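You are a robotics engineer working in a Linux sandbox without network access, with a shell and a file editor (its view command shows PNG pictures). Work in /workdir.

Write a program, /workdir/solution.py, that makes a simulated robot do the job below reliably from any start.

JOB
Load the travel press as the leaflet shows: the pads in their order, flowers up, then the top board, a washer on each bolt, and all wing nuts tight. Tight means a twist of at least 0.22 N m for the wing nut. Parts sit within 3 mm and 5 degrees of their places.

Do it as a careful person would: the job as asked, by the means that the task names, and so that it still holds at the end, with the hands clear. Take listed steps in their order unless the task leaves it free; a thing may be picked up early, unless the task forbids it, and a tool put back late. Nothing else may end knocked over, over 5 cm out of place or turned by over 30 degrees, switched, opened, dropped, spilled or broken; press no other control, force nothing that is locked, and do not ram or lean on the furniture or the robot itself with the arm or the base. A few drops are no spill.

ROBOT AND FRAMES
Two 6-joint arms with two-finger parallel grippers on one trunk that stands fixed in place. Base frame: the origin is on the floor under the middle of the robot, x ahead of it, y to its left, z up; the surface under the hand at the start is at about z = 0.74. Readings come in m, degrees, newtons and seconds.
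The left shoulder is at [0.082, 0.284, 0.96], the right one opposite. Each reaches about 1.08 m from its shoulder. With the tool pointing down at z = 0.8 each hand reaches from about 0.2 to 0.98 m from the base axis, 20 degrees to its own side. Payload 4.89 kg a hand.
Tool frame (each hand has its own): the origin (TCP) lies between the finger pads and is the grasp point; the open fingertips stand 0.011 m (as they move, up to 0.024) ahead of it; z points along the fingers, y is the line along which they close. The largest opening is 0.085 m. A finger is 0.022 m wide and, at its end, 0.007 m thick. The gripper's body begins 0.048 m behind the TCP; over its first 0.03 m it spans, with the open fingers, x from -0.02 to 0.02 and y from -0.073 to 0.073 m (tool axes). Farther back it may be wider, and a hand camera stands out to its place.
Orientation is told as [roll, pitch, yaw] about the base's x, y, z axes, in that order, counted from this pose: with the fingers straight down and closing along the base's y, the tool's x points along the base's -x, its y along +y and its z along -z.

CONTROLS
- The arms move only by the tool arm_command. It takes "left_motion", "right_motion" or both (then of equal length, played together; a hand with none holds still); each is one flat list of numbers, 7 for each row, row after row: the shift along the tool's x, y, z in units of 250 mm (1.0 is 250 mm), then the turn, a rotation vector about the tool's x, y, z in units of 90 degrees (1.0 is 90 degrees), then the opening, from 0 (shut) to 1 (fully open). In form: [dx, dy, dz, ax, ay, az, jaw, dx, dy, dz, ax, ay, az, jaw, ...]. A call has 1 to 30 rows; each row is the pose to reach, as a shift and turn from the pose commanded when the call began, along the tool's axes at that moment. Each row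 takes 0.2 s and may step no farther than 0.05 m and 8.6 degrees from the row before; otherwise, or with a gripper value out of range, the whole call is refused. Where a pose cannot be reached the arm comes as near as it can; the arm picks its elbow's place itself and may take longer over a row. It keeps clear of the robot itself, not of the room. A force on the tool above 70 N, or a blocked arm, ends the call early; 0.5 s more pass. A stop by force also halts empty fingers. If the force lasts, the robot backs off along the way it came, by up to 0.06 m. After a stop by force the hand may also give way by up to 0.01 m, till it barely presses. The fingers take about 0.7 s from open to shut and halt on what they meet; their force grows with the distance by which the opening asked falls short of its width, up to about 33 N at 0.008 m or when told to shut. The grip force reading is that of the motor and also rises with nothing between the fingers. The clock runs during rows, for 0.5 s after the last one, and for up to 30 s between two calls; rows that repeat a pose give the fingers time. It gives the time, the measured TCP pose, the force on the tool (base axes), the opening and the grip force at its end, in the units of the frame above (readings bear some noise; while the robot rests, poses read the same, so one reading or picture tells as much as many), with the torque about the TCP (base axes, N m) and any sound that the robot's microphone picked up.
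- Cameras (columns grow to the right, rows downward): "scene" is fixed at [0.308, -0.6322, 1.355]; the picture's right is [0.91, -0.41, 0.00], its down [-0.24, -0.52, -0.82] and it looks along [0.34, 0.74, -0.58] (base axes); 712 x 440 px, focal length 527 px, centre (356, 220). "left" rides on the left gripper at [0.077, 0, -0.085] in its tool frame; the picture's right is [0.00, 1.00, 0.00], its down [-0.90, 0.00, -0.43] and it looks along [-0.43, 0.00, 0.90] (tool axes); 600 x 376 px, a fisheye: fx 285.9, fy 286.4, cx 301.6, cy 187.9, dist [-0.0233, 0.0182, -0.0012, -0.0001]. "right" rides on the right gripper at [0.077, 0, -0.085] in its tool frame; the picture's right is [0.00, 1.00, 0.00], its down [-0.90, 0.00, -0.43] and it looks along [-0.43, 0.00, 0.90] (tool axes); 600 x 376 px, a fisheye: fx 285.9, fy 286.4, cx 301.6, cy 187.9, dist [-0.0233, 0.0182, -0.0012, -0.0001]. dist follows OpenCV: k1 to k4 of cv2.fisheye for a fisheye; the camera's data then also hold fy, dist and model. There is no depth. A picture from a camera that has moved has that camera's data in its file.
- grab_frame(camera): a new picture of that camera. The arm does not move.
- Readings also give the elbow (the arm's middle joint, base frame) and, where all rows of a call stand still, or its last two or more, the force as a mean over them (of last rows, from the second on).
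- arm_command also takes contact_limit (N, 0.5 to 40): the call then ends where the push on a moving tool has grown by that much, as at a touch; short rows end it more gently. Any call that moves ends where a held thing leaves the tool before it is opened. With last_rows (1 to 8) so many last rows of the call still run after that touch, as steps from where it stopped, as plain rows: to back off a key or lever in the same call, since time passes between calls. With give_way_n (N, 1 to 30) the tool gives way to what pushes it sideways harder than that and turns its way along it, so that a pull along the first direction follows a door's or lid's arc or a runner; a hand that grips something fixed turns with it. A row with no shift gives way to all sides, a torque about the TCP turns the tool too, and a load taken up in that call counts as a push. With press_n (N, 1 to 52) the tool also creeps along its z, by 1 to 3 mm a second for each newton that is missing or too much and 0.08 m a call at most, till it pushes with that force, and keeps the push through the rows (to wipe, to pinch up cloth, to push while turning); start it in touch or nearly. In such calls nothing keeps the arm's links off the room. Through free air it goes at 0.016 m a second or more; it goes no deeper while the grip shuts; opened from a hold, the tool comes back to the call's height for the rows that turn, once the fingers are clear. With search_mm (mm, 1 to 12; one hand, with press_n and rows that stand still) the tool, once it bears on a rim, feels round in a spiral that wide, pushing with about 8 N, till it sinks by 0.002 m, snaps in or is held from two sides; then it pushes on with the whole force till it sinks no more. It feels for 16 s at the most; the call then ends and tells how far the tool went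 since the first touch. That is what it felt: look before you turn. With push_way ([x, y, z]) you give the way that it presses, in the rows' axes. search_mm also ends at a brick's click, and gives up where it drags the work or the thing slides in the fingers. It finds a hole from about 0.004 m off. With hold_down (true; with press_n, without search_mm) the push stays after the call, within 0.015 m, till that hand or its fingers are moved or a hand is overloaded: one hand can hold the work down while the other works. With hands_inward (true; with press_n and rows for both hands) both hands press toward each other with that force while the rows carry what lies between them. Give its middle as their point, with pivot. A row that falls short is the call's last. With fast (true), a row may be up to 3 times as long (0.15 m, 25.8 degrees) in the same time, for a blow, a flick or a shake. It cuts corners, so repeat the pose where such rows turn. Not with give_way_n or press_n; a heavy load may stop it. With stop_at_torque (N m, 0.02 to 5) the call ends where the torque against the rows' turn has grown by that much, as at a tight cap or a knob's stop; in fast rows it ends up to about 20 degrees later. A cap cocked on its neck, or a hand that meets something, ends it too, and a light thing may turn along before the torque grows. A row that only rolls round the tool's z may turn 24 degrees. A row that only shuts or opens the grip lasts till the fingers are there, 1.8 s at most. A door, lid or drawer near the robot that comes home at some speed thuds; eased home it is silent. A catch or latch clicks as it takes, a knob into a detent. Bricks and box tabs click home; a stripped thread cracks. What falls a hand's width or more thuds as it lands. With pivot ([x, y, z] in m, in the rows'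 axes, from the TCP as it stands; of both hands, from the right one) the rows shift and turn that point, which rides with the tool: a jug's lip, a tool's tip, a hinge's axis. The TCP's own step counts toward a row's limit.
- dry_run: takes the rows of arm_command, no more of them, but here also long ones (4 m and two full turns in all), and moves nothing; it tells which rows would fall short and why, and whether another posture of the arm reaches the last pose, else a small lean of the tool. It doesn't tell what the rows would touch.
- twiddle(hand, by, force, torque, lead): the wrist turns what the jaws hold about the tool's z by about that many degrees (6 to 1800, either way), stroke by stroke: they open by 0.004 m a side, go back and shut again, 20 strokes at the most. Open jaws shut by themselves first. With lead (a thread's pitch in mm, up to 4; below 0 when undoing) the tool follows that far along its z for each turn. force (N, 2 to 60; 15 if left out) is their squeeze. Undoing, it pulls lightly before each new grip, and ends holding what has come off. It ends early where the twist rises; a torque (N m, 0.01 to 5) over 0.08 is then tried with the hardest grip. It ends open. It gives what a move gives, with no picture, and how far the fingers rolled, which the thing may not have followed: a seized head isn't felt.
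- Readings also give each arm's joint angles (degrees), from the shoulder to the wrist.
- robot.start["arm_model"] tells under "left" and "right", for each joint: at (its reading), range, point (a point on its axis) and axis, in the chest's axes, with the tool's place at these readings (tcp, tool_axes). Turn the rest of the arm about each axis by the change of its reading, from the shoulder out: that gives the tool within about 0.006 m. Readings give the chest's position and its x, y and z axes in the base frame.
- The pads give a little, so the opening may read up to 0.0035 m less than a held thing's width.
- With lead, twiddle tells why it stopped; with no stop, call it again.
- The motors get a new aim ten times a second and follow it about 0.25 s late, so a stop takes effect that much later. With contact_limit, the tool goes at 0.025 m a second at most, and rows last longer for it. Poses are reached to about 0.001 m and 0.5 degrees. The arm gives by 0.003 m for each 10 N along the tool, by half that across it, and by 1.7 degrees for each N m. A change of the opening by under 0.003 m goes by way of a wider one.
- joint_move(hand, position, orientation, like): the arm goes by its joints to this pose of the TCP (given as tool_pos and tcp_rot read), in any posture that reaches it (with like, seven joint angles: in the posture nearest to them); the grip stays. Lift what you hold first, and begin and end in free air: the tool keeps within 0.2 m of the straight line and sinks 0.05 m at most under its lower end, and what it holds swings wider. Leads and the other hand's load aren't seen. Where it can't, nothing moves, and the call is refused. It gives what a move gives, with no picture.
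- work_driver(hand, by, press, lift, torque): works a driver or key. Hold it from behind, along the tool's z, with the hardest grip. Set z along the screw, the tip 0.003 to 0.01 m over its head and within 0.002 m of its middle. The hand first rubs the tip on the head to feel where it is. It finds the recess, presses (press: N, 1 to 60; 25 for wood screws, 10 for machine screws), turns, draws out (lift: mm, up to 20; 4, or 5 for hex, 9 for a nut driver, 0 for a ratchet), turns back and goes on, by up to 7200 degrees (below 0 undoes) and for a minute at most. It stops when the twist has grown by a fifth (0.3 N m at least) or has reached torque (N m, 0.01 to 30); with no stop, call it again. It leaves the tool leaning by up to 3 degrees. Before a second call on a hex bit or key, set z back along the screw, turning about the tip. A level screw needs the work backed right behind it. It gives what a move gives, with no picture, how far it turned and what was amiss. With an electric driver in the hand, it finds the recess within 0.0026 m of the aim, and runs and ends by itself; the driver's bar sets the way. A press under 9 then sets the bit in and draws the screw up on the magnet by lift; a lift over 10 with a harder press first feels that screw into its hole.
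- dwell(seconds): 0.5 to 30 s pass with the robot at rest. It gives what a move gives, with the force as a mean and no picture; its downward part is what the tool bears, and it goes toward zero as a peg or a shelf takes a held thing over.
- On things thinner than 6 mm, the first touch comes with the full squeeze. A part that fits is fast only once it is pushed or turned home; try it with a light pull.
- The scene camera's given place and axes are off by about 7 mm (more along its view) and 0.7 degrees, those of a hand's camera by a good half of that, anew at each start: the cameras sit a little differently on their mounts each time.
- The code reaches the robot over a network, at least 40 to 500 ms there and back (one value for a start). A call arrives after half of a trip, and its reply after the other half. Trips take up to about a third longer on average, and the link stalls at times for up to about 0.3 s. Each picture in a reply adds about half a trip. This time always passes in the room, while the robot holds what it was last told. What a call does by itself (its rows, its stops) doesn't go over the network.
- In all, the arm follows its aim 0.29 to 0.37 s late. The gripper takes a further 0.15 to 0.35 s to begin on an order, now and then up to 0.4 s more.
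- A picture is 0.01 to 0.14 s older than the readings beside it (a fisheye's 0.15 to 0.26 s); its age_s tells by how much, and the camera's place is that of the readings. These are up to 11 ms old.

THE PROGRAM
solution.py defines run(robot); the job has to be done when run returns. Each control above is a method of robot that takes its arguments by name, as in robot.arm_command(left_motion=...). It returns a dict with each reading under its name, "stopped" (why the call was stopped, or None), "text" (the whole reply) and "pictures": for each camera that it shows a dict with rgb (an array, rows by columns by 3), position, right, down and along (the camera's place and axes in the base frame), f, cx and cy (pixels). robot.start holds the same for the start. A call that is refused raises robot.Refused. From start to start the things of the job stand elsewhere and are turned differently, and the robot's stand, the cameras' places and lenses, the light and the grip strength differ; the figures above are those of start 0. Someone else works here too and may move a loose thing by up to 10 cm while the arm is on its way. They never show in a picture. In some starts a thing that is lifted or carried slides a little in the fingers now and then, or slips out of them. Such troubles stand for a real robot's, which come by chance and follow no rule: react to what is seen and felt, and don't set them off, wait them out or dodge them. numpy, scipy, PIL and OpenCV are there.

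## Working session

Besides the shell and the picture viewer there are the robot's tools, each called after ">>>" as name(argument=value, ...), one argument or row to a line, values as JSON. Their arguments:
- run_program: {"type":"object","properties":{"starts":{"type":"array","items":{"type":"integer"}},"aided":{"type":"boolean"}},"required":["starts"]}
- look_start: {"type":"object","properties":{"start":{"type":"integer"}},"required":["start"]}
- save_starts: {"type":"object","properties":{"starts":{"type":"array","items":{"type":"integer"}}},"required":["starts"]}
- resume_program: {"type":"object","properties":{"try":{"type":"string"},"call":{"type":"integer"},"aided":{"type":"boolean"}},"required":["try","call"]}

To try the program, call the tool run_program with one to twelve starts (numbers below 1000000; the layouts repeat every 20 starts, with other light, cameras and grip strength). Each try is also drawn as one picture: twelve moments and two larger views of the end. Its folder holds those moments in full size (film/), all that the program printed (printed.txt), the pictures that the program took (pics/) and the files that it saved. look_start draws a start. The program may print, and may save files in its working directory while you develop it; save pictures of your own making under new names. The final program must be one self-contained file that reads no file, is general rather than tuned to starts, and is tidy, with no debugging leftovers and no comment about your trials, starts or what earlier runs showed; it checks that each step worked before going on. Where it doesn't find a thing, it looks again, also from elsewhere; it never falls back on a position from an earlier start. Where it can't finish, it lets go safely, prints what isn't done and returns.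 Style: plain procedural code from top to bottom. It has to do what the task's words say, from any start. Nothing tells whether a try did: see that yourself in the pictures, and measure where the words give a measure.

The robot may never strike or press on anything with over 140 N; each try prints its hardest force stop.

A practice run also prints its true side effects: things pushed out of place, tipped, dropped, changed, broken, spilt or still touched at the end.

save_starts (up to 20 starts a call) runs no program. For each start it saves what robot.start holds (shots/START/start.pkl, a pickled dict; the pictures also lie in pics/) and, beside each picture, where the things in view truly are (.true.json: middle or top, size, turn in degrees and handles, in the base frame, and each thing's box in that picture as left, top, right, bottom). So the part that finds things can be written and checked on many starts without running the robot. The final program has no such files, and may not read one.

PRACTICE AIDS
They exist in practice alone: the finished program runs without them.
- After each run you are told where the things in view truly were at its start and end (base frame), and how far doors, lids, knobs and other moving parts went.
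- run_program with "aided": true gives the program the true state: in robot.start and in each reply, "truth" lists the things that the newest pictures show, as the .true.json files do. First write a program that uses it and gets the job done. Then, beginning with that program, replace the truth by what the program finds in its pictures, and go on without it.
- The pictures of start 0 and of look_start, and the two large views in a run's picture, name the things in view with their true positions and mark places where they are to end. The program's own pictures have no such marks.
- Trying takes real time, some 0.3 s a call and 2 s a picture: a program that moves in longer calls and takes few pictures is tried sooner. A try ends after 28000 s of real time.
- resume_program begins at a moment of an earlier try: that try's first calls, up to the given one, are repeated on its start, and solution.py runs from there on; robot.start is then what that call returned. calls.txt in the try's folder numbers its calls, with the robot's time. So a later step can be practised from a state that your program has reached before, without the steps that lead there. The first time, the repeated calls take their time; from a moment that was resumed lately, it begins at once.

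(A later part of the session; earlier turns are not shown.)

>>> run_program(
  starts=[218,212,132,129,213,206],
  aided=true,
)

```text
start 218: the program ran to its end; ended at 209 s after 121 calls; force stops 0; side effects: none; picture: runs/039_start218/film.png
truly, at the start (base frame, m): green blotting pad middle [0.577, 0.15, 0.775], turned -87.0 degrees; yellow blotting pad middle [0.42, 0.305, 0.775], turned -94.0 degrees; pink blotting pad middle [0.577, 0.305, 0.775], turned -88.0 degrees; blue blotting pad middle [0.42, 0.15, 0.775], turned -92.0 degrees; white blotting pad middle [0.577, -0.365, 0.775], turned -86.0 degrees; travel press top middle [0.57, -0.205, 0.765], turned -90.0 degrees; washer middle [0.448, -0.17, 0.758], turned -90.0 degrees; washer middle [0.448, -0.236, 0.758], turned -90.0 degrees; washer middle [0.448, -0.302, 0.758], turned -90.0 degrees; washer middle [0.448, -0.368, 0.758], turned -90.0 degrees; wing nut middle [0.309, -0.343, 0.75], turned 76.0 degrees; wing nut middle [0.399, 0.005, 0.759], turned 136.0 degrees; wing nut middle [0.325, -0.149, 0.75], turned -8.0 degrees; wing nut middle [0.5, -0.463, 0.752], turned -81.0 degrees; travel press work board middle [0.502, -0.03, 0.756], turned -90.0 degrees; travel press base middle [0.502, -0.03, 0.777], turned -90.0 degrees
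truly, at the end (base frame, m): green blotting pad middle [0.502, -0.028, 0.766], turned -89.0 degrees; yellow blotting pad middle [0.42, 0.305, 0.775], turned -94.0 degrees; pink blotting pad middle [0.577, 0.305, 0.775], turned -88.0 degrees; blue blotting pad middle [0.42, 0.15, 0.775], turned -92.0 degrees; white blotting pad middle [0.577, -0.365, 0.775], turned -86.0 degrees; travel press top middle [0.57, -0.205, 0.765], turned -90.0 degrees; washer middle [0.448, -0.17, 0.758], turned -90.0 degrees; washer middle [0.448, -0.236, 0.758], turned -90.0 degrees; washer middle [0.448, -0.302, 0.758], turned -90.0 degrees; washer middle [0.448, -0.368, 0.758], turned -90.0 degrees; wing nut middle [0.309, -0.343, 0.75], turned 76.0 degrees; wing nut middle [0.399, 0.005, 0.759], turned 136.0 degrees; wing nut middle [0.325, -0.149, 0.75], turned -8.0 degrees; wing nut middle [0.5, -0.463, 0.752], turned -81.0 degrees; travel press leaflet middle [0.787, 0.006, 0.873], turned -91.0 degrees; travel press work board middle [0.502, -0.03, 0.756], turned -90.0 degrees
The press is loaded. Its nuts bore  N m.
mat (50, -3)
old (0.005, 0.005, -4) True [0.0021, -0.0009, 0.009] [0.2, -0.6, 0.5] [0.01, 0.03, 0.01]
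new (0.005, 0.005, -4) [0.6107, 0.033, 0.7792] [0.1, -35.9, -139.0]
old (0.005, 0.005, -6) True [-0.0004, 0.0009, 0.0068] [0.8, 0.1, -0.4] [0.0, 0.01, -0.02]
new (0.005, 0.005, -6) the fingers met something beside the press
new (0.008, 0.006, -10) [0.6169, 0.0252, 0.7794] [0.3, -36.0, -138.2]

start 212: the program ran to its end; ended at 181 s after 97 calls; force stops 0; side effects: none; picture: runs/039_start212/film.png
truly, at the start (base frame, m): green blotting pad middle [0.577, 0.3, 0.775], turned -87.0 degrees; yellow blotting pad middle [0.42, 0.455, 0.775], turned -94.0 degrees; pink blotting pad middle [0.577, 0.455, 0.775], turned -88.0 degrees; blue blotting pad middle [0.42, 0.3, 0.775], turned -92.0 degrees; white blotting pad middle [0.577, -0.215, 0.775], turned -86.0 degrees; travel press top middle [0.57, -0.055, 0.765], turned -90.0 degrees; washer middle [0.448, -0.02, 0.758], turned -90.0 degrees; washer middle [0.448, -0.086, 0.758], turned -90.0 degrees; washer middle [0.448, -0.152, 0.758], turned -90.0 degrees; washer middle [0.448, -0.218, 0.758], turned -90.0 degrees; wing nut middle [0.344, 0.022, 0.759], turned 158.0 degrees; wing nut middle [0.343, 0.107, 0.759], turned -109.0 degrees; wing nut middle [0.534, -0.325, 0.747], turned -3.0 degrees; wing nut middle [0.502, -0.238, 0.759], turned -110.0 degrees; travel press base middle [0.502, 0.12, 0.777], turned -90.0 degrees; travel press work board middle [0.502, 0.12, 0.756], turned -90.0 degrees
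truly, at the end (base frame, m): green blotting pad middle [0.577, 0.3, 0.775], turned -87.0 degrees; yellow blotting pad middle [0.42, 0.455, 0.775], turned -94.0 degrees; pink blotting pad middle [0.577, 0.455, 0.775], turned -88.0 degrees; blue blotting pad middle [0.42, 0.3, 0.775], turned -92.0 degrees; white blotting pad middle [0.577, -0.215, 0.775], turned -86.0 degrees; travel press top middle [0.57, -0.055, 0.765], turned -90.0 degrees; washer middle [0.448, -0.02, 0.758], turned -90.0 degrees; washer middle [0.448, -0.086, 0.758], turned -90.0 degrees; washer middle [0.448, -0.152, 0.758], turned -90.0 degrees; washer middle [0.448, -0.218, 0.758], turned -90.0 degrees; wing nut middle [0.344, 0.022, 0.759], turned 158.0 degrees; wing nut middle [0.343, 0.107, 0.759], turned -109.0 degrees; wing nut middle [0.39, -0.211, 0.759], turned 26.0 degrees; wing nut middle [0.502, -0.238, 0.759], turned -110.0 degrees; travel press work board middle [0.502, 0.12, 0.756], turned -90.0 degrees; travel press base middle [0.502, 0.12, 0.777], turned -90.0 degrees
The press is loaded. Its nuts bore  N m.
mat (50, 12)
nut 0.59 [0.5343, -0.3247, 0.7475] 92
nut 0.54 [0.3905, -0.2112, 0.758] 1

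start 132: the program ran to its end; ended at 190 s after 97 calls; force stops 0; side effects: none; picture: runs/039_start132/film.png
truly, at the start (base frame, m): green blotting pad middle [0.577, 0.3, 0.775], turned -87.0 degrees; yellow blotting pad middle [0.42, 0.455, 0.775], turned -94.0 degrees; pink blotting pad middle [0.577, 0.455, 0.775], turned -88.0 degrees; blue blotting pad middle [0.42, 0.3, 0.775], turned -92.0 degrees; white blotting pad middle [0.577, -0.215, 0.775], turned -86.0 degrees; travel press top middle [0.57, -0.055, 0.765], turned -90.0 degrees; washer middle [0.448, -0.02, 0.758], turned -90.0 degrees; washer middle [0.448, -0.086, 0.758], turned -90.0 degrees; washer middle [0.448, -0.152, 0.758], turned -90.0 degrees; washer middle [0.448, -0.218, 0.758], turned -90.0 degrees; wing nut middle [0.344, 0.022, 0.759], turned 158.0 degrees; wing nut middle [0.343, 0.107, 0.759], turned -109.0 degrees; wing nut middle [0.534, -0.325, 0.747], turned -3.0 degrees; wing nut middle [0.502, -0.238, 0.759], turned -110.0 degrees; travel press leaflet middle [0.801, 0.046, 0.873], turned -93.0 degrees; travel press work board middle [0.502, 0.12, 0.756], turned -90.0 degrees
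truly, at the end (base frame, m): green blotting pad middle [0.577, 0.3, 0.775], turned -87.0 degrees; yellow blotting pad middle [0.42, 0.455, 0.775], turned -94.0 degrees; pink blotting pad middle [0.577, 0.455, 0.775], turned -88.0 degrees; blue blotting pad middle [0.42, 0.3, 0.775], turned -92.0 degrees; white blotting pad middle [0.577, -0.215, 0.775], turned -86.0 degrees; travel press top middle [0.57, -0.055, 0.765], turned -90.0 degrees; washer middle [0.448, -0.02, 0.758], turned -90.0 degrees; washer middle [0.448, -0.086, 0.758], turned -90.0 degrees; washer middle [0.448, -0.152, 0.758], turned -90.0 degrees; washer middle [0.448, -0.218, 0.758], turned -90.0 degrees; wing nut middle [0.344, 0.022, 0.759], turned 158.0 degrees; wing nut middle [0.343, 0.107, 0.759], turned -109.0 degrees; wing nut middle [0.394, -0.209, 0.759], turned 23.0 degrees; wing nut middle [0.502, -0.238, 0.759], turned -110.0 degrees; travel press work board middle [0.502, 0.12, 0.756], turned -90.0 degrees; travel press base middle [0.502, 0.12, 0.777], turned -90.0 degrees
The press is loaded. Its nuts bore  N m.
mat (50, 12)
nut 0.63 [0.5342, -0.3249, 0.7472] 92
nut 0.5 [0.3941, -0.2087, 0.7591] 1

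start 129: the program ran to its end; ended at 181 s after 90 calls; force stops 0; side effects: none; picture: runs/039_start129/film.png
truly, at the start (base frame, m): green blotting pad middle [0.627, 0.3, 0.775], turned -87.0 degrees; yellow blotting pad middle [0.47, 0.455, 0.775], turned -94.0 degrees; pink blotting pad middle [0.627, 0.455, 0.775], turned -88.0 degrees; blue blotting pad middle [0.47, 0.3, 0.775], turned -92.0 degrees; white blotting pad middle [0.627, -0.215, 0.775], turned -86.0 degrees; travel press top middle [0.62, -0.055, 0.765], turned -90.0 degrees; washer middle [0.498, -0.02, 0.758], turned -90.0 degrees; washer middle [0.498, -0.086, 0.758], turned -90.0 degrees; washer middle [0.498, -0.152, 0.758], turned -90.0 degrees; washer middle [0.498, -0.218, 0.758], turned -90.0 degrees; wing nut middle [0.441, 0.207, 0.759], turned -72.0 degrees; wing nut middle [0.639, -0.319, 0.747], turned -39.0 degrees; wing nut middle [0.442, -0.189, 0.759], turned -49.0 degrees; wing nut middle [0.443, -0.316, 0.75], turned 3.0 degrees; flower t-shirt middle [0.894, -0.359, 0.772], its own corners (two of the hem, then the upper outer ends) [[0.973, -0.355, 0.741], [0.901, -0.363, 0.741], [0.845, -0.261, 0.741], [0.949, -0.436, 0.741]], the middle of its top edge [0.81, -0.336, 0.745], 21% lying open; travel press leaflet middle [0.833, 0.025, 0.873], turned -89.0 degrees
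truly, at the end (base frame, m): green blotting pad middle [0.627, 0.3, 0.775], turned -87.0 degrees; yellow blotting pad middle [0.47, 0.455, 0.775], turned -94.0 degrees; pink blotting pad middle [0.627, 0.455, 0.775], turned -88.0 degrees; blue blotting pad middle [0.47, 0.3, 0.775], turned -92.0 degrees; white blotting pad middle [0.627, -0.215, 0.775], turned -86.0 degrees; travel press top middle [0.62, -0.055, 0.765], turned -90.0 degrees; washer middle [0.498, -0.02, 0.758], turned -90.0 degrees; washer middle [0.498, -0.086, 0.758], turned -90.0 degrees; washer middle [0.498, -0.152, 0.758], turned -90.0 degrees; washer middle [0.498, -0.218, 0.758], turned -90.0 degrees; wing nut middle [0.441, 0.207, 0.759], turned -72.0 degrees; wing nut middle [0.65, -0.314, 0.75], turned -37.0 degrees; wing nut middle [0.442, -0.189, 0.759], turned -49.0 degrees; wing nut middle [0.443, -0.316, 0.75], turned 3.0 degrees; travel press work board middle [0.552, 0.12, 0.756], turned -90.0 degrees; travel press base middle [0.552, 0.12, 0.777], turned -90.0 degrees
The press is loaded. Its nuts bore  N m.
mat (55, 12)
nut 0.48 [0.6392, -0.3187, 0.7472] 94
the fingers missed the part
nut 0.5 [0.6499, -0.3141, 0.7495] 1

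start 213: the program ran to its end; ended at 202 s after 95 calls; force stops 0; side effects: none; picture: runs/039_start213/film.png
truly, at the start (base frame, m): green blotting pad middle [0.62, 0.267, 0.775], turned -42.0 degrees; yellow blotting pad middle [0.4, 0.265, 0.775], turned -49.0 degrees; pink blotting pad middle [0.511, 0.376, 0.775], turned -43.0 degrees; blue blotting pad middle [0.509, 0.156, 0.775], turned -47.0 degrees; white blotting pad middle [0.984, -0.098, 0.775], turned -41.0 degrees; travel press top middle [0.866, 0.011, 0.765], turned -45.0 degrees; washer middle [0.755, -0.051, 0.758], turned -45.0 degrees; washer middle [0.802, -0.098, 0.758], turned -45.0 degrees; washer middle [0.849, -0.144, 0.758], turned -45.0 degrees; washer middle [0.895, -0.191, 0.758], turned -45.0 degrees; wing nut middle [0.895, -0.303, 0.759], turned -52.0 degrees; wing nut middle [1.012, -0.212, 0.75], turned 45.0 degrees; wing nut middle [0.74, -0.213, 0.747], turned -71.0 degrees; wing nut middle [0.931, -0.228, 0.759], turned 144.0 degrees; travel press work board middle [0.694, 0.086, 0.756], turned -45.0 degrees; travel press base middle [0.694, 0.086, 0.777], turned -45.0 degrees
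truly, at the end (base frame, m): green blotting pad middle [0.62, 0.267, 0.775], turned -42.0 degrees; yellow blotting pad middle [0.4, 0.265, 0.775], turned -49.0 degrees; pink blotting pad middle [0.511, 0.376, 0.775], turned -43.0 degrees; blue blotting pad middle [0.509, 0.156, 0.775], turned -47.0 degrees; white blotting pad middle [0.984, -0.098, 0.775], turned -41.0 degrees; travel press top middle [0.866, 0.011, 0.765], turned -45.0 degrees; washer middle [0.755, -0.051, 0.758], turned -45.0 degrees; washer middle [0.802, -0.098, 0.758], turned -45.0 degrees; washer middle [0.849, -0.144, 0.758], turned -45.0 degrees; washer middle [0.895, -0.191, 0.758], turned -45.0 degrees; wing nut middle [0.895, -0.303, 0.759], turned -52.0 degrees; wing nut middle [1.012, -0.212, 0.75], turned 45.0 degrees; wing nut middle [0.625, -0.067, 0.753], turned 176.0 degrees; wing nut middle [0.931, -0.228, 0.759], turned 144.0 degrees; travel press work board middle [0.694, 0.086, 0.756], turned -45.0 degrees; travel press base middle [0.694, 0.086, 0.777], turned -45.0 degrees
The press is loaded. Its nuts bore  N m.
mat (69, 9)
nut 0.58 [0.7406, -0.2127, 0.7469] 93
the part slipped
nut 0.18 [0.7436, -0.2052, 0.7418] 116

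start 206: the program ran to its end; ended at 87 s after 59 calls; force stops 0; side effects: none; picture: runs/039_start206/film.png
truly, at the start (base frame, m): green blotting pad middle [0.627, 0.2, 0.775], turned -87.0 degrees; yellow blotting pad middle [0.47, 0.355, 0.775], turned -94.0 degrees; pink blotting pad middle [0.627, 0.355, 0.775], turned -88.0 degrees; blue blotting pad middle [0.47, 0.2, 0.775], turned -92.0 degrees; white blotting pad middle [0.627, -0.315, 0.775], turned -86.0 degrees; travel press top middle [0.62, -0.155, 0.765], turned -90.0 degrees; washer middle [0.498, -0.12, 0.758], turned -90.0 degrees; washer middle [0.498, -0.186, 0.758], turned -90.0 degrees; washer middle [0.498, -0.252, 0.758], turned -90.0 degrees; washer middle [0.498, -0.318, 0.758], turned -90.0 degrees; wing nut middle [0.494, -0.391, 0.759], turned -58.0 degrees; wing nut middle [0.428, 0.021, 0.759], turned -123.0 degrees; wing nut middle [0.423, -0.147, 0.759], turned 170.0 degrees; wing nut middle [0.404, -0.316, 0.759], turned -88.0 degrees; travel press leaflet middle [0.863, -0.053, 0.873], turned -81.0 degrees; travel press work board middle [0.552, 0.02, 0.756], turned -90.0 degrees
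truly, at the end (base frame, m): green blotting pad middle [0.627, 0.2, 0.775], turned -87.0 degrees; yellow blotting pad middle [0.47, 0.355, 0.775], turned -94.0 degrees; pink blotting pad middle [0.627, 0.355, 0.775], turned -88.0 degrees; blue blotting pad middle [0.47, 0.2, 0.775], turned -92.0 degrees; white blotting pad middle [0.627, -0.315, 0.775], turned -86.0 degrees; travel press top middle [0.62, -0.155, 0.765], turned -90.0 degrees; washer middle [0.498, -0.12, 0.758], turned -90.0 degrees; washer middle [0.498, -0.186, 0.758], turned -90.0 degrees; washer middle [0.498, -0.252, 0.758], turned -90.0 degrees; washer middle [0.498, -0.318, 0.758], turned -90.0 degrees; wing nut middle [0.494, -0.391, 0.759], turned -58.0 degrees; wing nut middle [0.428, 0.021, 0.759], turned -123.0 degrees; wing nut middle [0.423, -0.147, 0.759], turned 170.0 degrees; wing nut middle [0.404, -0.316, 0.759], turned -88.0 degrees; travel press work board middle [0.552, 0.02, 0.756], turned -90.0 degrees; travel press base middle [0.552, 0.02, 0.777], turned -90.0 degrees
The press is loaded. Its nuts bore  N m.
mat (55, 2)
```

```bash
cd /workdir; tail -32 runs/039_start218/log.txt | cut -c1-170; for s in 212 132 129 213; do echo == $s; grep -h "put_aside\|let_go" runs/039_start$s/log.txt | grep -v "DRY" | sed 's/stand_nut.//' | cut -c1-190 | head -12; done
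```

```text
87 152.7 lay_pad/set_pad_down r [520.2,-90.9,794.7] [45.1,0.3,1.5] [0.4,-0.2,-0.5] T 0.0 o 24.4 0.1  | green[502,-28,772]-89,5
88 154.4 lay_pad/set_pad_down r [519.8,-110.7,795.1] [45.1,0.3,1.5] [0.1,1.1,-0.8] T 0.01 o 24.4 0.0  | green[502,-28,766]-89,0
90 155.8 lay_pad/set_pad_down r [519.4,-170.3,876.3] [45.1,0.2,1.4] [0.6,0.5,-0.1] T 0.0 o 24.4 0.0  
92 157.7 lay_pad/check_layer/locate_press/look_near/look/travel/steer l [529.4,17.9,897.9] [-0.1,14.0,59.9] [0.3,0.8,0.1] T -0.02 o 85.1 0.1  
94 PIC s019_left_locate_press.pkl 
   = see_press True [0.5019, -0.0297, 0.0688] 0.4s
95 160.3 withdraw/let_go r [519.4,-170.0,885.0] [45.1,0.3,1.5] [-0.1,0.0,0.0] T 0.0 o 24.4 0.0  
96 163.7 withdraw/travel/steer r [460.0,-520.6,999.7] [0.1,0.2,0.1] [0.2,0.5,-0.5] T 0.02 o 84.6 0.2  
97 170.6 travel/steer l [608.7,34.0,847.4] [0.0,-36.1,-139.1] [0.1,0.1,-1.1] T 0.02 o 0.0 28.5  
98 171.5 centre l [610.3,32.9,846.4] [0.0,-36.1,-139.0] [-0.6,0.6,0.0] T 0.0 o 0.0 28.4  
99 175.2 sink l [612.3,32.7,785.9] [0.0,-36.0,-139.0] [0.2,-0.6,0.5] T 0.01 o 0.0 28.5 >> TOUCH 
PRINT old (0.005, 0.005, -4) True [0.0021, -0.0009, 0.009] [0.2, -0.6, 0.5] [0.01, 0.03, 0.01]
100 176.5  l [610.4,32.4,885.1] [0.1,-35.8,-139.0] [-0.2,0.4,-0.2] T 0.0 o 0.0 28.4  | leaf[783,6,873]-90,0
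103 178.5 brace_press/travel/steer l [609.3,33.2,847.0] [0.1,-35.9,-139.0] [-0.5,0.8,-0.2] T 0.01 o 0.0 28.3  
104 182.3 brace_press/sink l [610.7,33.0,779.2] [0.1,-35.9,-139.0] [0.6,-0.1,0.4] T 0.01 o 0.0 28.7 >> TOUCH 
PRINT new (0.005, 0.005, -4) [0.6107, 0.033, 0.7792] [0.1, -35.9, -139.0]
105 183.2 let_go l [610.6,33.3,777.8] [0.1,-35.6,-139.0] [-0.6,-0.5,0.4] T 0.07 o 0.0 28.6  
106 185.1 let_go l [611.0,32.9,884.6] [0.1,-35.8,-139.0] [0.8,0.3,0.0] T 0.01 o 0.0 29.0  | leaf[784,6,873]-91,0
107 186.8 travel/steer l [613.6,28.7,847.4] [0.1,-35.9,-141.0] [-0.6,0.1,0.5] T -0.03 o 0.0 28.4  
108 187.8 centre l [611.9,29.7,847.8] [0.1,-35.9,-141.0] [-0.2,0.5,0.0] T -0.02 o 0.0 28.5  
109 191.3 sink l [611.7,30.9,783.7] [0.1,-35.8,-141.0] [0.8,0.1,-0.4] T -0.02 o 0.0 28.4 >> TOUCH 
PRINT old (0.005, 0.005, -6) True [-0.0004, 0.0009, 0.0068] [0.8, 0.1, -0.4] [0.0, 0.01, -0.02]
110 192.6  l [610.4,29.6,884.2] [0.1,-35.8,-141.0] [1.2,0.8,-0.3] T 0.02 o 0.0 28.5  
113 194.7 brace_press/travel/steer l [612.2,29.8,847.0] [0.1,-35.9,-141.0] [0.6,-0.1,-0.3] T 0.0 o 0.0 28.5  
114 198.4 brace_press/sink l [612.6,29.7,782.0] [0.2,-35.5,-141.0] [0.1,0.7,-0.4] T 0.01 o 0.0 28.2 >> TOUCH 
PRINT new (0.005, 0.005, -6) the fingers met something beside the press
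115 200.3 let_go l [611.6,30.3,884.0] [0.3,-36.0,-141.1] [0.4,-0.2,0.1] T 0.03 o 0.0 28.9  
118 202.4 brace_press/travel/steer l [618.0,25.9,847.3] [0.3,-36.1,-138.2] [-1.1,-1.0,-0.1] T 0.01 o 0.0 28.1  
119 206.1 brace_press/sink l [616.9,25.2,779.4] [0.3,-36.0,-138.2] [0.3,-0.7,0.1] T 0.03 o 0.0 28.6 >> TOUCH 
PRINT new (0.008, 0.006, -10) [0.6169, 0.0252, 0.7794] [0.3, -36.0, -138.2]
120 207.0 let_go l [617.2,25.4,777.3] [0.4,-35.7,-138.2] [-0.5,0.5,1.5] T 0.07 o 0.0 29.0  
121 208.9 let_go l [617.5,26.5,883.4] [0.3,-36.0,-138.2] [0.8,0.7,-0.8] T 0.0 o 0.0 28.9  | leaf[787,6,873]-91,0
== 212
76 144.0 stand_nut/put_aside/pick_up/come_down/travel/steer r [533.9,-334.5,791.3] [0.2,-24.8,87.0] [0.1,0.7,-0.1] T 0.0 o 49.2 0.0  
77 145.1 stand_nut/put_aside/pick_up/come_down/centre r [533.4,-333.6,791.1] [0.2,-24.8,87.0] [0.4,-0.4,0.0] T 0.01 o 49.2 0.1  
78 147.5 stand_nut/put_aside/pick_up/come_down/sink r [535.1,-331.5,766.5] [0.2,-24.8,87.0] [-0.4,0.4,0.1] T -0.01 o 49.2 0.0  
79 148.7 stand_nut/put_aside/pick_up/come_down/centre r [533.6,-333.5,766.6] [0.1,-24.8,87.0] [0.3,-1.0,0.9] T 0.0 o 49.2 0.1  
80 150.4 stand_nut/put_aside/pick_up/grasp r [533.4,-333.9,770.4] [0.3,-25.1,86.9] [-3.9,0.4,12.3] T 0.02 o 14.7 35.6  | wing[533,-328,760]-42,106
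81 152.1 stand_nut/put_aside/pick_up r [535.4,-332.8,796.1] [0.1,-25.0,87.0] [-0.5,-0.5,-0.3] T -0.03 o 14.7 36.0  | wing[535,-327,786]-42,106
82 157.3 stand_nut/put_aside/travel/steer r [395.7,-206.0,787.3] [-0.3,65.1,44.8] [1.0,0.2,0.1] T -0.01 o 14.7 35.3  | wing[388,-213,781]25,16
83 160.6 stand_nut/put_aside/sink r [395.0,-206.5,769.2] [-0.3,65.1,44.9] [-0.1,-0.9,0.7] T 0.01 o 14.7 35.7 >> TOUCH | wing[387,-214,763]25,16
84 162.2 stand_nut/put_aside/release r [395.0,-206.5,769.2] [-0.3,65.1,44.8] [0.3,0.3,0.4] T 0.04 o 30.6 0.1  | wing[390,-211,759]26,0
85 164.1 stand_nut/put_aside r [394.4,-205.6,809.5] [-0.3,65.1,44.8] [-0.1,0.2,-0.5] T 0.0 o 30.6 0.1  
== 132
74 148.0 stand_nut/put_aside/pick_up/come_down/travel/steer r [533.8,-334.7,789.6] [0.1,-25.1,86.8] [0.9,-0.2,0.6] T 0.04 o 49.0 0.0  
75 149.3 stand_nut/put_aside/pick_up/come_down/centre r [533.2,-332.5,789.7] [0.1,-25.1,86.8] [-0.2,0.9,0.1] T -0.02 o 49.0 0.1  
76 151.8 stand_nut/put_aside/pick_up/come_down/sink r [533.1,-331.0,766.3] [0.0,-25.1,86.8] [0.6,-0.3,0.5] T 0.01 o 49.0 0.2  
77 153.1 stand_nut/put_aside/pick_up/come_down/centre r [533.6,-333.0,765.1] [0.1,-25.1,86.8] [0.4,0.7,-0.1] T 0.0 o 49.0 0.0  
78 154.5 stand_nut/put_aside/pick_up/come_down/centre r [533.7,-333.2,767.3] [0.1,-25.1,86.7] [0.0,0.1,0.2] T -0.04 o 49.0 0.2  
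79 155.9 stand_nut/put_aside/pick_up/come_down/centre r [533.8,-333.2,766.6] [0.0,-25.1,86.8] [-0.6,0.5,0.7] T -0.02 o 49.0 0.1  
80 157.8 stand_nut/put_aside/pick_up/grasp r [534.4,-333.2,767.7] [-0.2,-25.1,86.9] [2.3,0.1,3.6] T -0.01 o 15.0 35.1  | wing[535,-331,761]-54,106
81 159.7 stand_nut/put_aside/pick_up r [534.6,-333.1,795.6] [0.1,-25.1,86.8] [0.6,-0.2,-0.7] T 0.01 o 15.0 35.0  | wing[534,-331,789]-46,106
82 165.1 stand_nut/put_aside/travel/steer r [396.5,-206.3,786.8] [0.3,65.0,45.2] [0.4,0.3,0.0] T 0.02 o 14.4 35.2  | wing[392,-211,785]28,16
83 168.4 stand_nut/put_aside/sink r [396.2,-206.7,769.2] [0.3,65.1,45.1] [-0.1,0.0,0.2] T 0.01 o 14.4 35.3 >> TOUCH | wing[391,-211,767]28,16
84 170.2 stand_nut/put_aside/release r [396.2,-206.8,769.2] [0.3,65.1,45.2] [-0.7,0.9,-0.2] T 0.05 o 30.3 0.2  | wing[394,-209,759]23,0
85 172.2 stand_nut/put_aside r [395.9,-206.7,809.2] [0.3,65.0,45.2] [0.6,0.8,1.0] T 0.0 o 30.3 0.0  
== 129
74 154.5 stand_nut/put_aside/pick_up/come_down/travel/steer r [628.4,-331.0,789.7] [0.0,40.0,-128.5] [-0.5,-0.1,0.0] T 0.0 o 49.2 0.0  
75 156.9 stand_nut/put_aside/pick_up/come_down/sink r [628.9,-331.2,766.2] [0.0,40.0,-128.5] [-0.2,0.6,1.3] T -0.02 o 49.2 0.0  
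76 158.7 stand_nut/put_aside/pick_up/grasp r [628.9,-331.0,766.2] [0.0,39.9,-128.5] [0.0,0.2,0.7] T 0.05 o 0.3 28.5  | wing[650,-314,750]-37,0
77 160.3 stand_nut/put_aside/pick_up/grasp/release r [628.9,-331.1,766.3] [0.0,39.9,-128.5] [-0.1,0.1,-0.1] T 0.01 o 10.0 0.1  
78 162.5 let_go r [629.4,-331.3,884.8] [0.0,39.9,-128.5] [0.6,-0.2,-0.1] T 0.03 o 10.0 0.1  
== 213
75 163.3 stand_nut/put_aside/pick_up/come_down/travel/steer r [733.5,-215.2,790.3] [-0.2,-25.0,19.1] [-0.4,0.2,0.7] T 0.01 o 49.2 0.1  
76 164.7 stand_nut/put_aside/pick_up/come_down/centre r [732.6,-215.6,789.5] [-0.2,-25.0,19.1] [0.7,0.1,1.7] T 0.0 o 49.2 0.1  
77 167.2 stand_nut/put_aside/pick_up/come_down/sink r [730.6,-214.7,767.3] [-0.2,-25.0,19.1] [0.3,-0.1,-0.1] T 0.02 o 49.2 0.0  
78 168.6 stand_nut/put_aside/pick_up/come_down/centre r [731.2,-215.6,766.9] [-0.2,-25.0,19.1] [-0.5,-0.2,0.1] T -0.01 o 49.2 0.2  
79 169.9 stand_nut/put_aside/pick_up/come_down/centre r [732.9,-215.7,765.5] [-0.2,-25.0,19.1] [0.0,0.0,0.0] T 0.01 o 49.2 0.0  
80 171.3 stand_nut/put_aside/pick_up/come_down/centre r [732.7,-215.8,766.3] [-0.2,-25.0,19.1] [0.0,0.5,-0.3] T -0.01 o 49.2 0.0  
81 173.9 stand_nut/put_aside/pick_up/grasp r [732.7,-215.7,766.0] [-0.2,-25.0,19.1] [-0.3,0.8,-0.4] T 0.01 o 38.6 35.8  | wing[740,-213,748]-71,90
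82 175.8 stand_nut/put_aside/pick_up r [732.2,-215.5,796.1] [-0.2,-25.0,19.1] [0.6,0.2,0.6] T 0.05 o 38.6 35.6  | wing[740,-213,778]-71,90
83 183.0 stand_nut/put_aside/travel/steer r [600.7,-20.7,884.4] [31.0,46.7,-55.2] [0.3,-0.1,0.4] T 0.03 o 0.2 28.9 >> heard: thud ; stopped in row 30 (right hand): the held thing left the to
```

```bash
cd /workdir && cp sol_038.py.txt solution.py && wc -l src/*.py && diff -r src src_038 | head -200
```

```text
  163 src/a_head.py
  272 src/b_move.py
  134 src/c_cam.py
  228 src/d_find.py
  138 src/e_room.py
  168 src/f_survey.py
  193 src/g_pads.py
  467 src/h_parts.py
   65 src/y_run.py
   66 src/z_dev.py
 1894 total
diff -r src/f_survey.py src_038/f_survey.py
75c75
<                laid=[], washered=[], started=[], turns=[], twists={}, tried=[], blocked=[])
---
>                laid=[], washered=[], started=[], twists={}, tried=[], blocked=[])
96d95
<     kit["square"] = kit["press"][2]
diff -r src/h_parts.py src_038/h_parts.py
201c201
< def put_aside(kind, part, choices, jaw, to_floor=False):
---
> def put_aside(kind, part, choices, jaw, to_floor):
249c249
<     put_aside("washers", washer, choices(), lambda pose: WASHER_JAW, to_floor=True)
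---
>     put_aside("washers", washer, choices(), lambda pose: WASHER_JAW, True)
289c289
<     low = floor + (0.001 if lying else 0.003)
---
>     low = floor + (0.0005 if lying else 0.003)
320c320
<     put_aside("nuts", nut, itertools.chain(itertools.islice(righting(), 10), shifting()), jaw)
---
>     put_aside("nuts", nut, itertools.chain(itertools.islice(righting(), 10), shifting()), jaw, lying)
389c389
<         for (lean, roll), swing in itertools.product(((48, 90), (48, -90), (36, 0), (30, 0)), (45, 38, 60, 75)):
---
>         for (lean, roll), swing in itertools.product(((48, 90), (48, -90), (36, 0), (30, 0)), (45, 60, 75)):
394c394
<             if clearance(hand, pose, 0, ("wings",)) > 0.003 and all(hands_apart(hand, pose, other) > 0.125 for other in working):
---
>             if clearance(hand, pose, 0, ("wings",)) > 0.004 and all(hands_apart(hand, pose, other) > 0.125 for other in working):
397,400c397
<     def wrist_room(choice):
<         return min(0.09, gaps_to_room(arm_points(hand, choice[1])[4:12]).min())
< 
<     _, pose, _ = first_allowed(sorted(choices(), key=wrist_room, reverse=True))
---
>     _, pose, _ = first_allowed(choices())
412,414c409,411
< def square_press(hand, corner):
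<     """Push the base back to its first yaw with the bracing fingers, about the nut that the other hand holds."""
<     outward = rz(kit["square"])[:, 0] * SIDE[hand]
---
> def square_press(hand, corner, yaw):
>     """Push the base with the bracing fingers till it has a yaw, about the nut that the other hand holds."""
>     outward = rz(yaw)[:, 0] * SIDE[hand]
431c428
< def tighten_nut(corner):
---
> def tighten_nut(corner, yaw):
444c441
<     square_press(OTHER[hand], corner)
---
>     square_press(OTHER[hand], corner, yaw)
461,465c458,463
<     turns, count = kit["turns"], len(CORNERS)
<     while len(turns) < count or max(turns[-count:]) > 16:
<         if len(turns) == 6 * count:
<             raise Mishap("the nuts do not stay tight")
<         turns.append(tighten_nut(CORNERS[len(turns) % count]))
---
>     yaw, firm = kit["press"][2], 0
>     for corner in CORNERS * 5:
>         firm = firm + 1 if tighten_nut(corner, yaw) < 16 else 0
>         if firm == len(CORNERS):
>             return
>     raise Mishap("the nuts do not stay tight")
```

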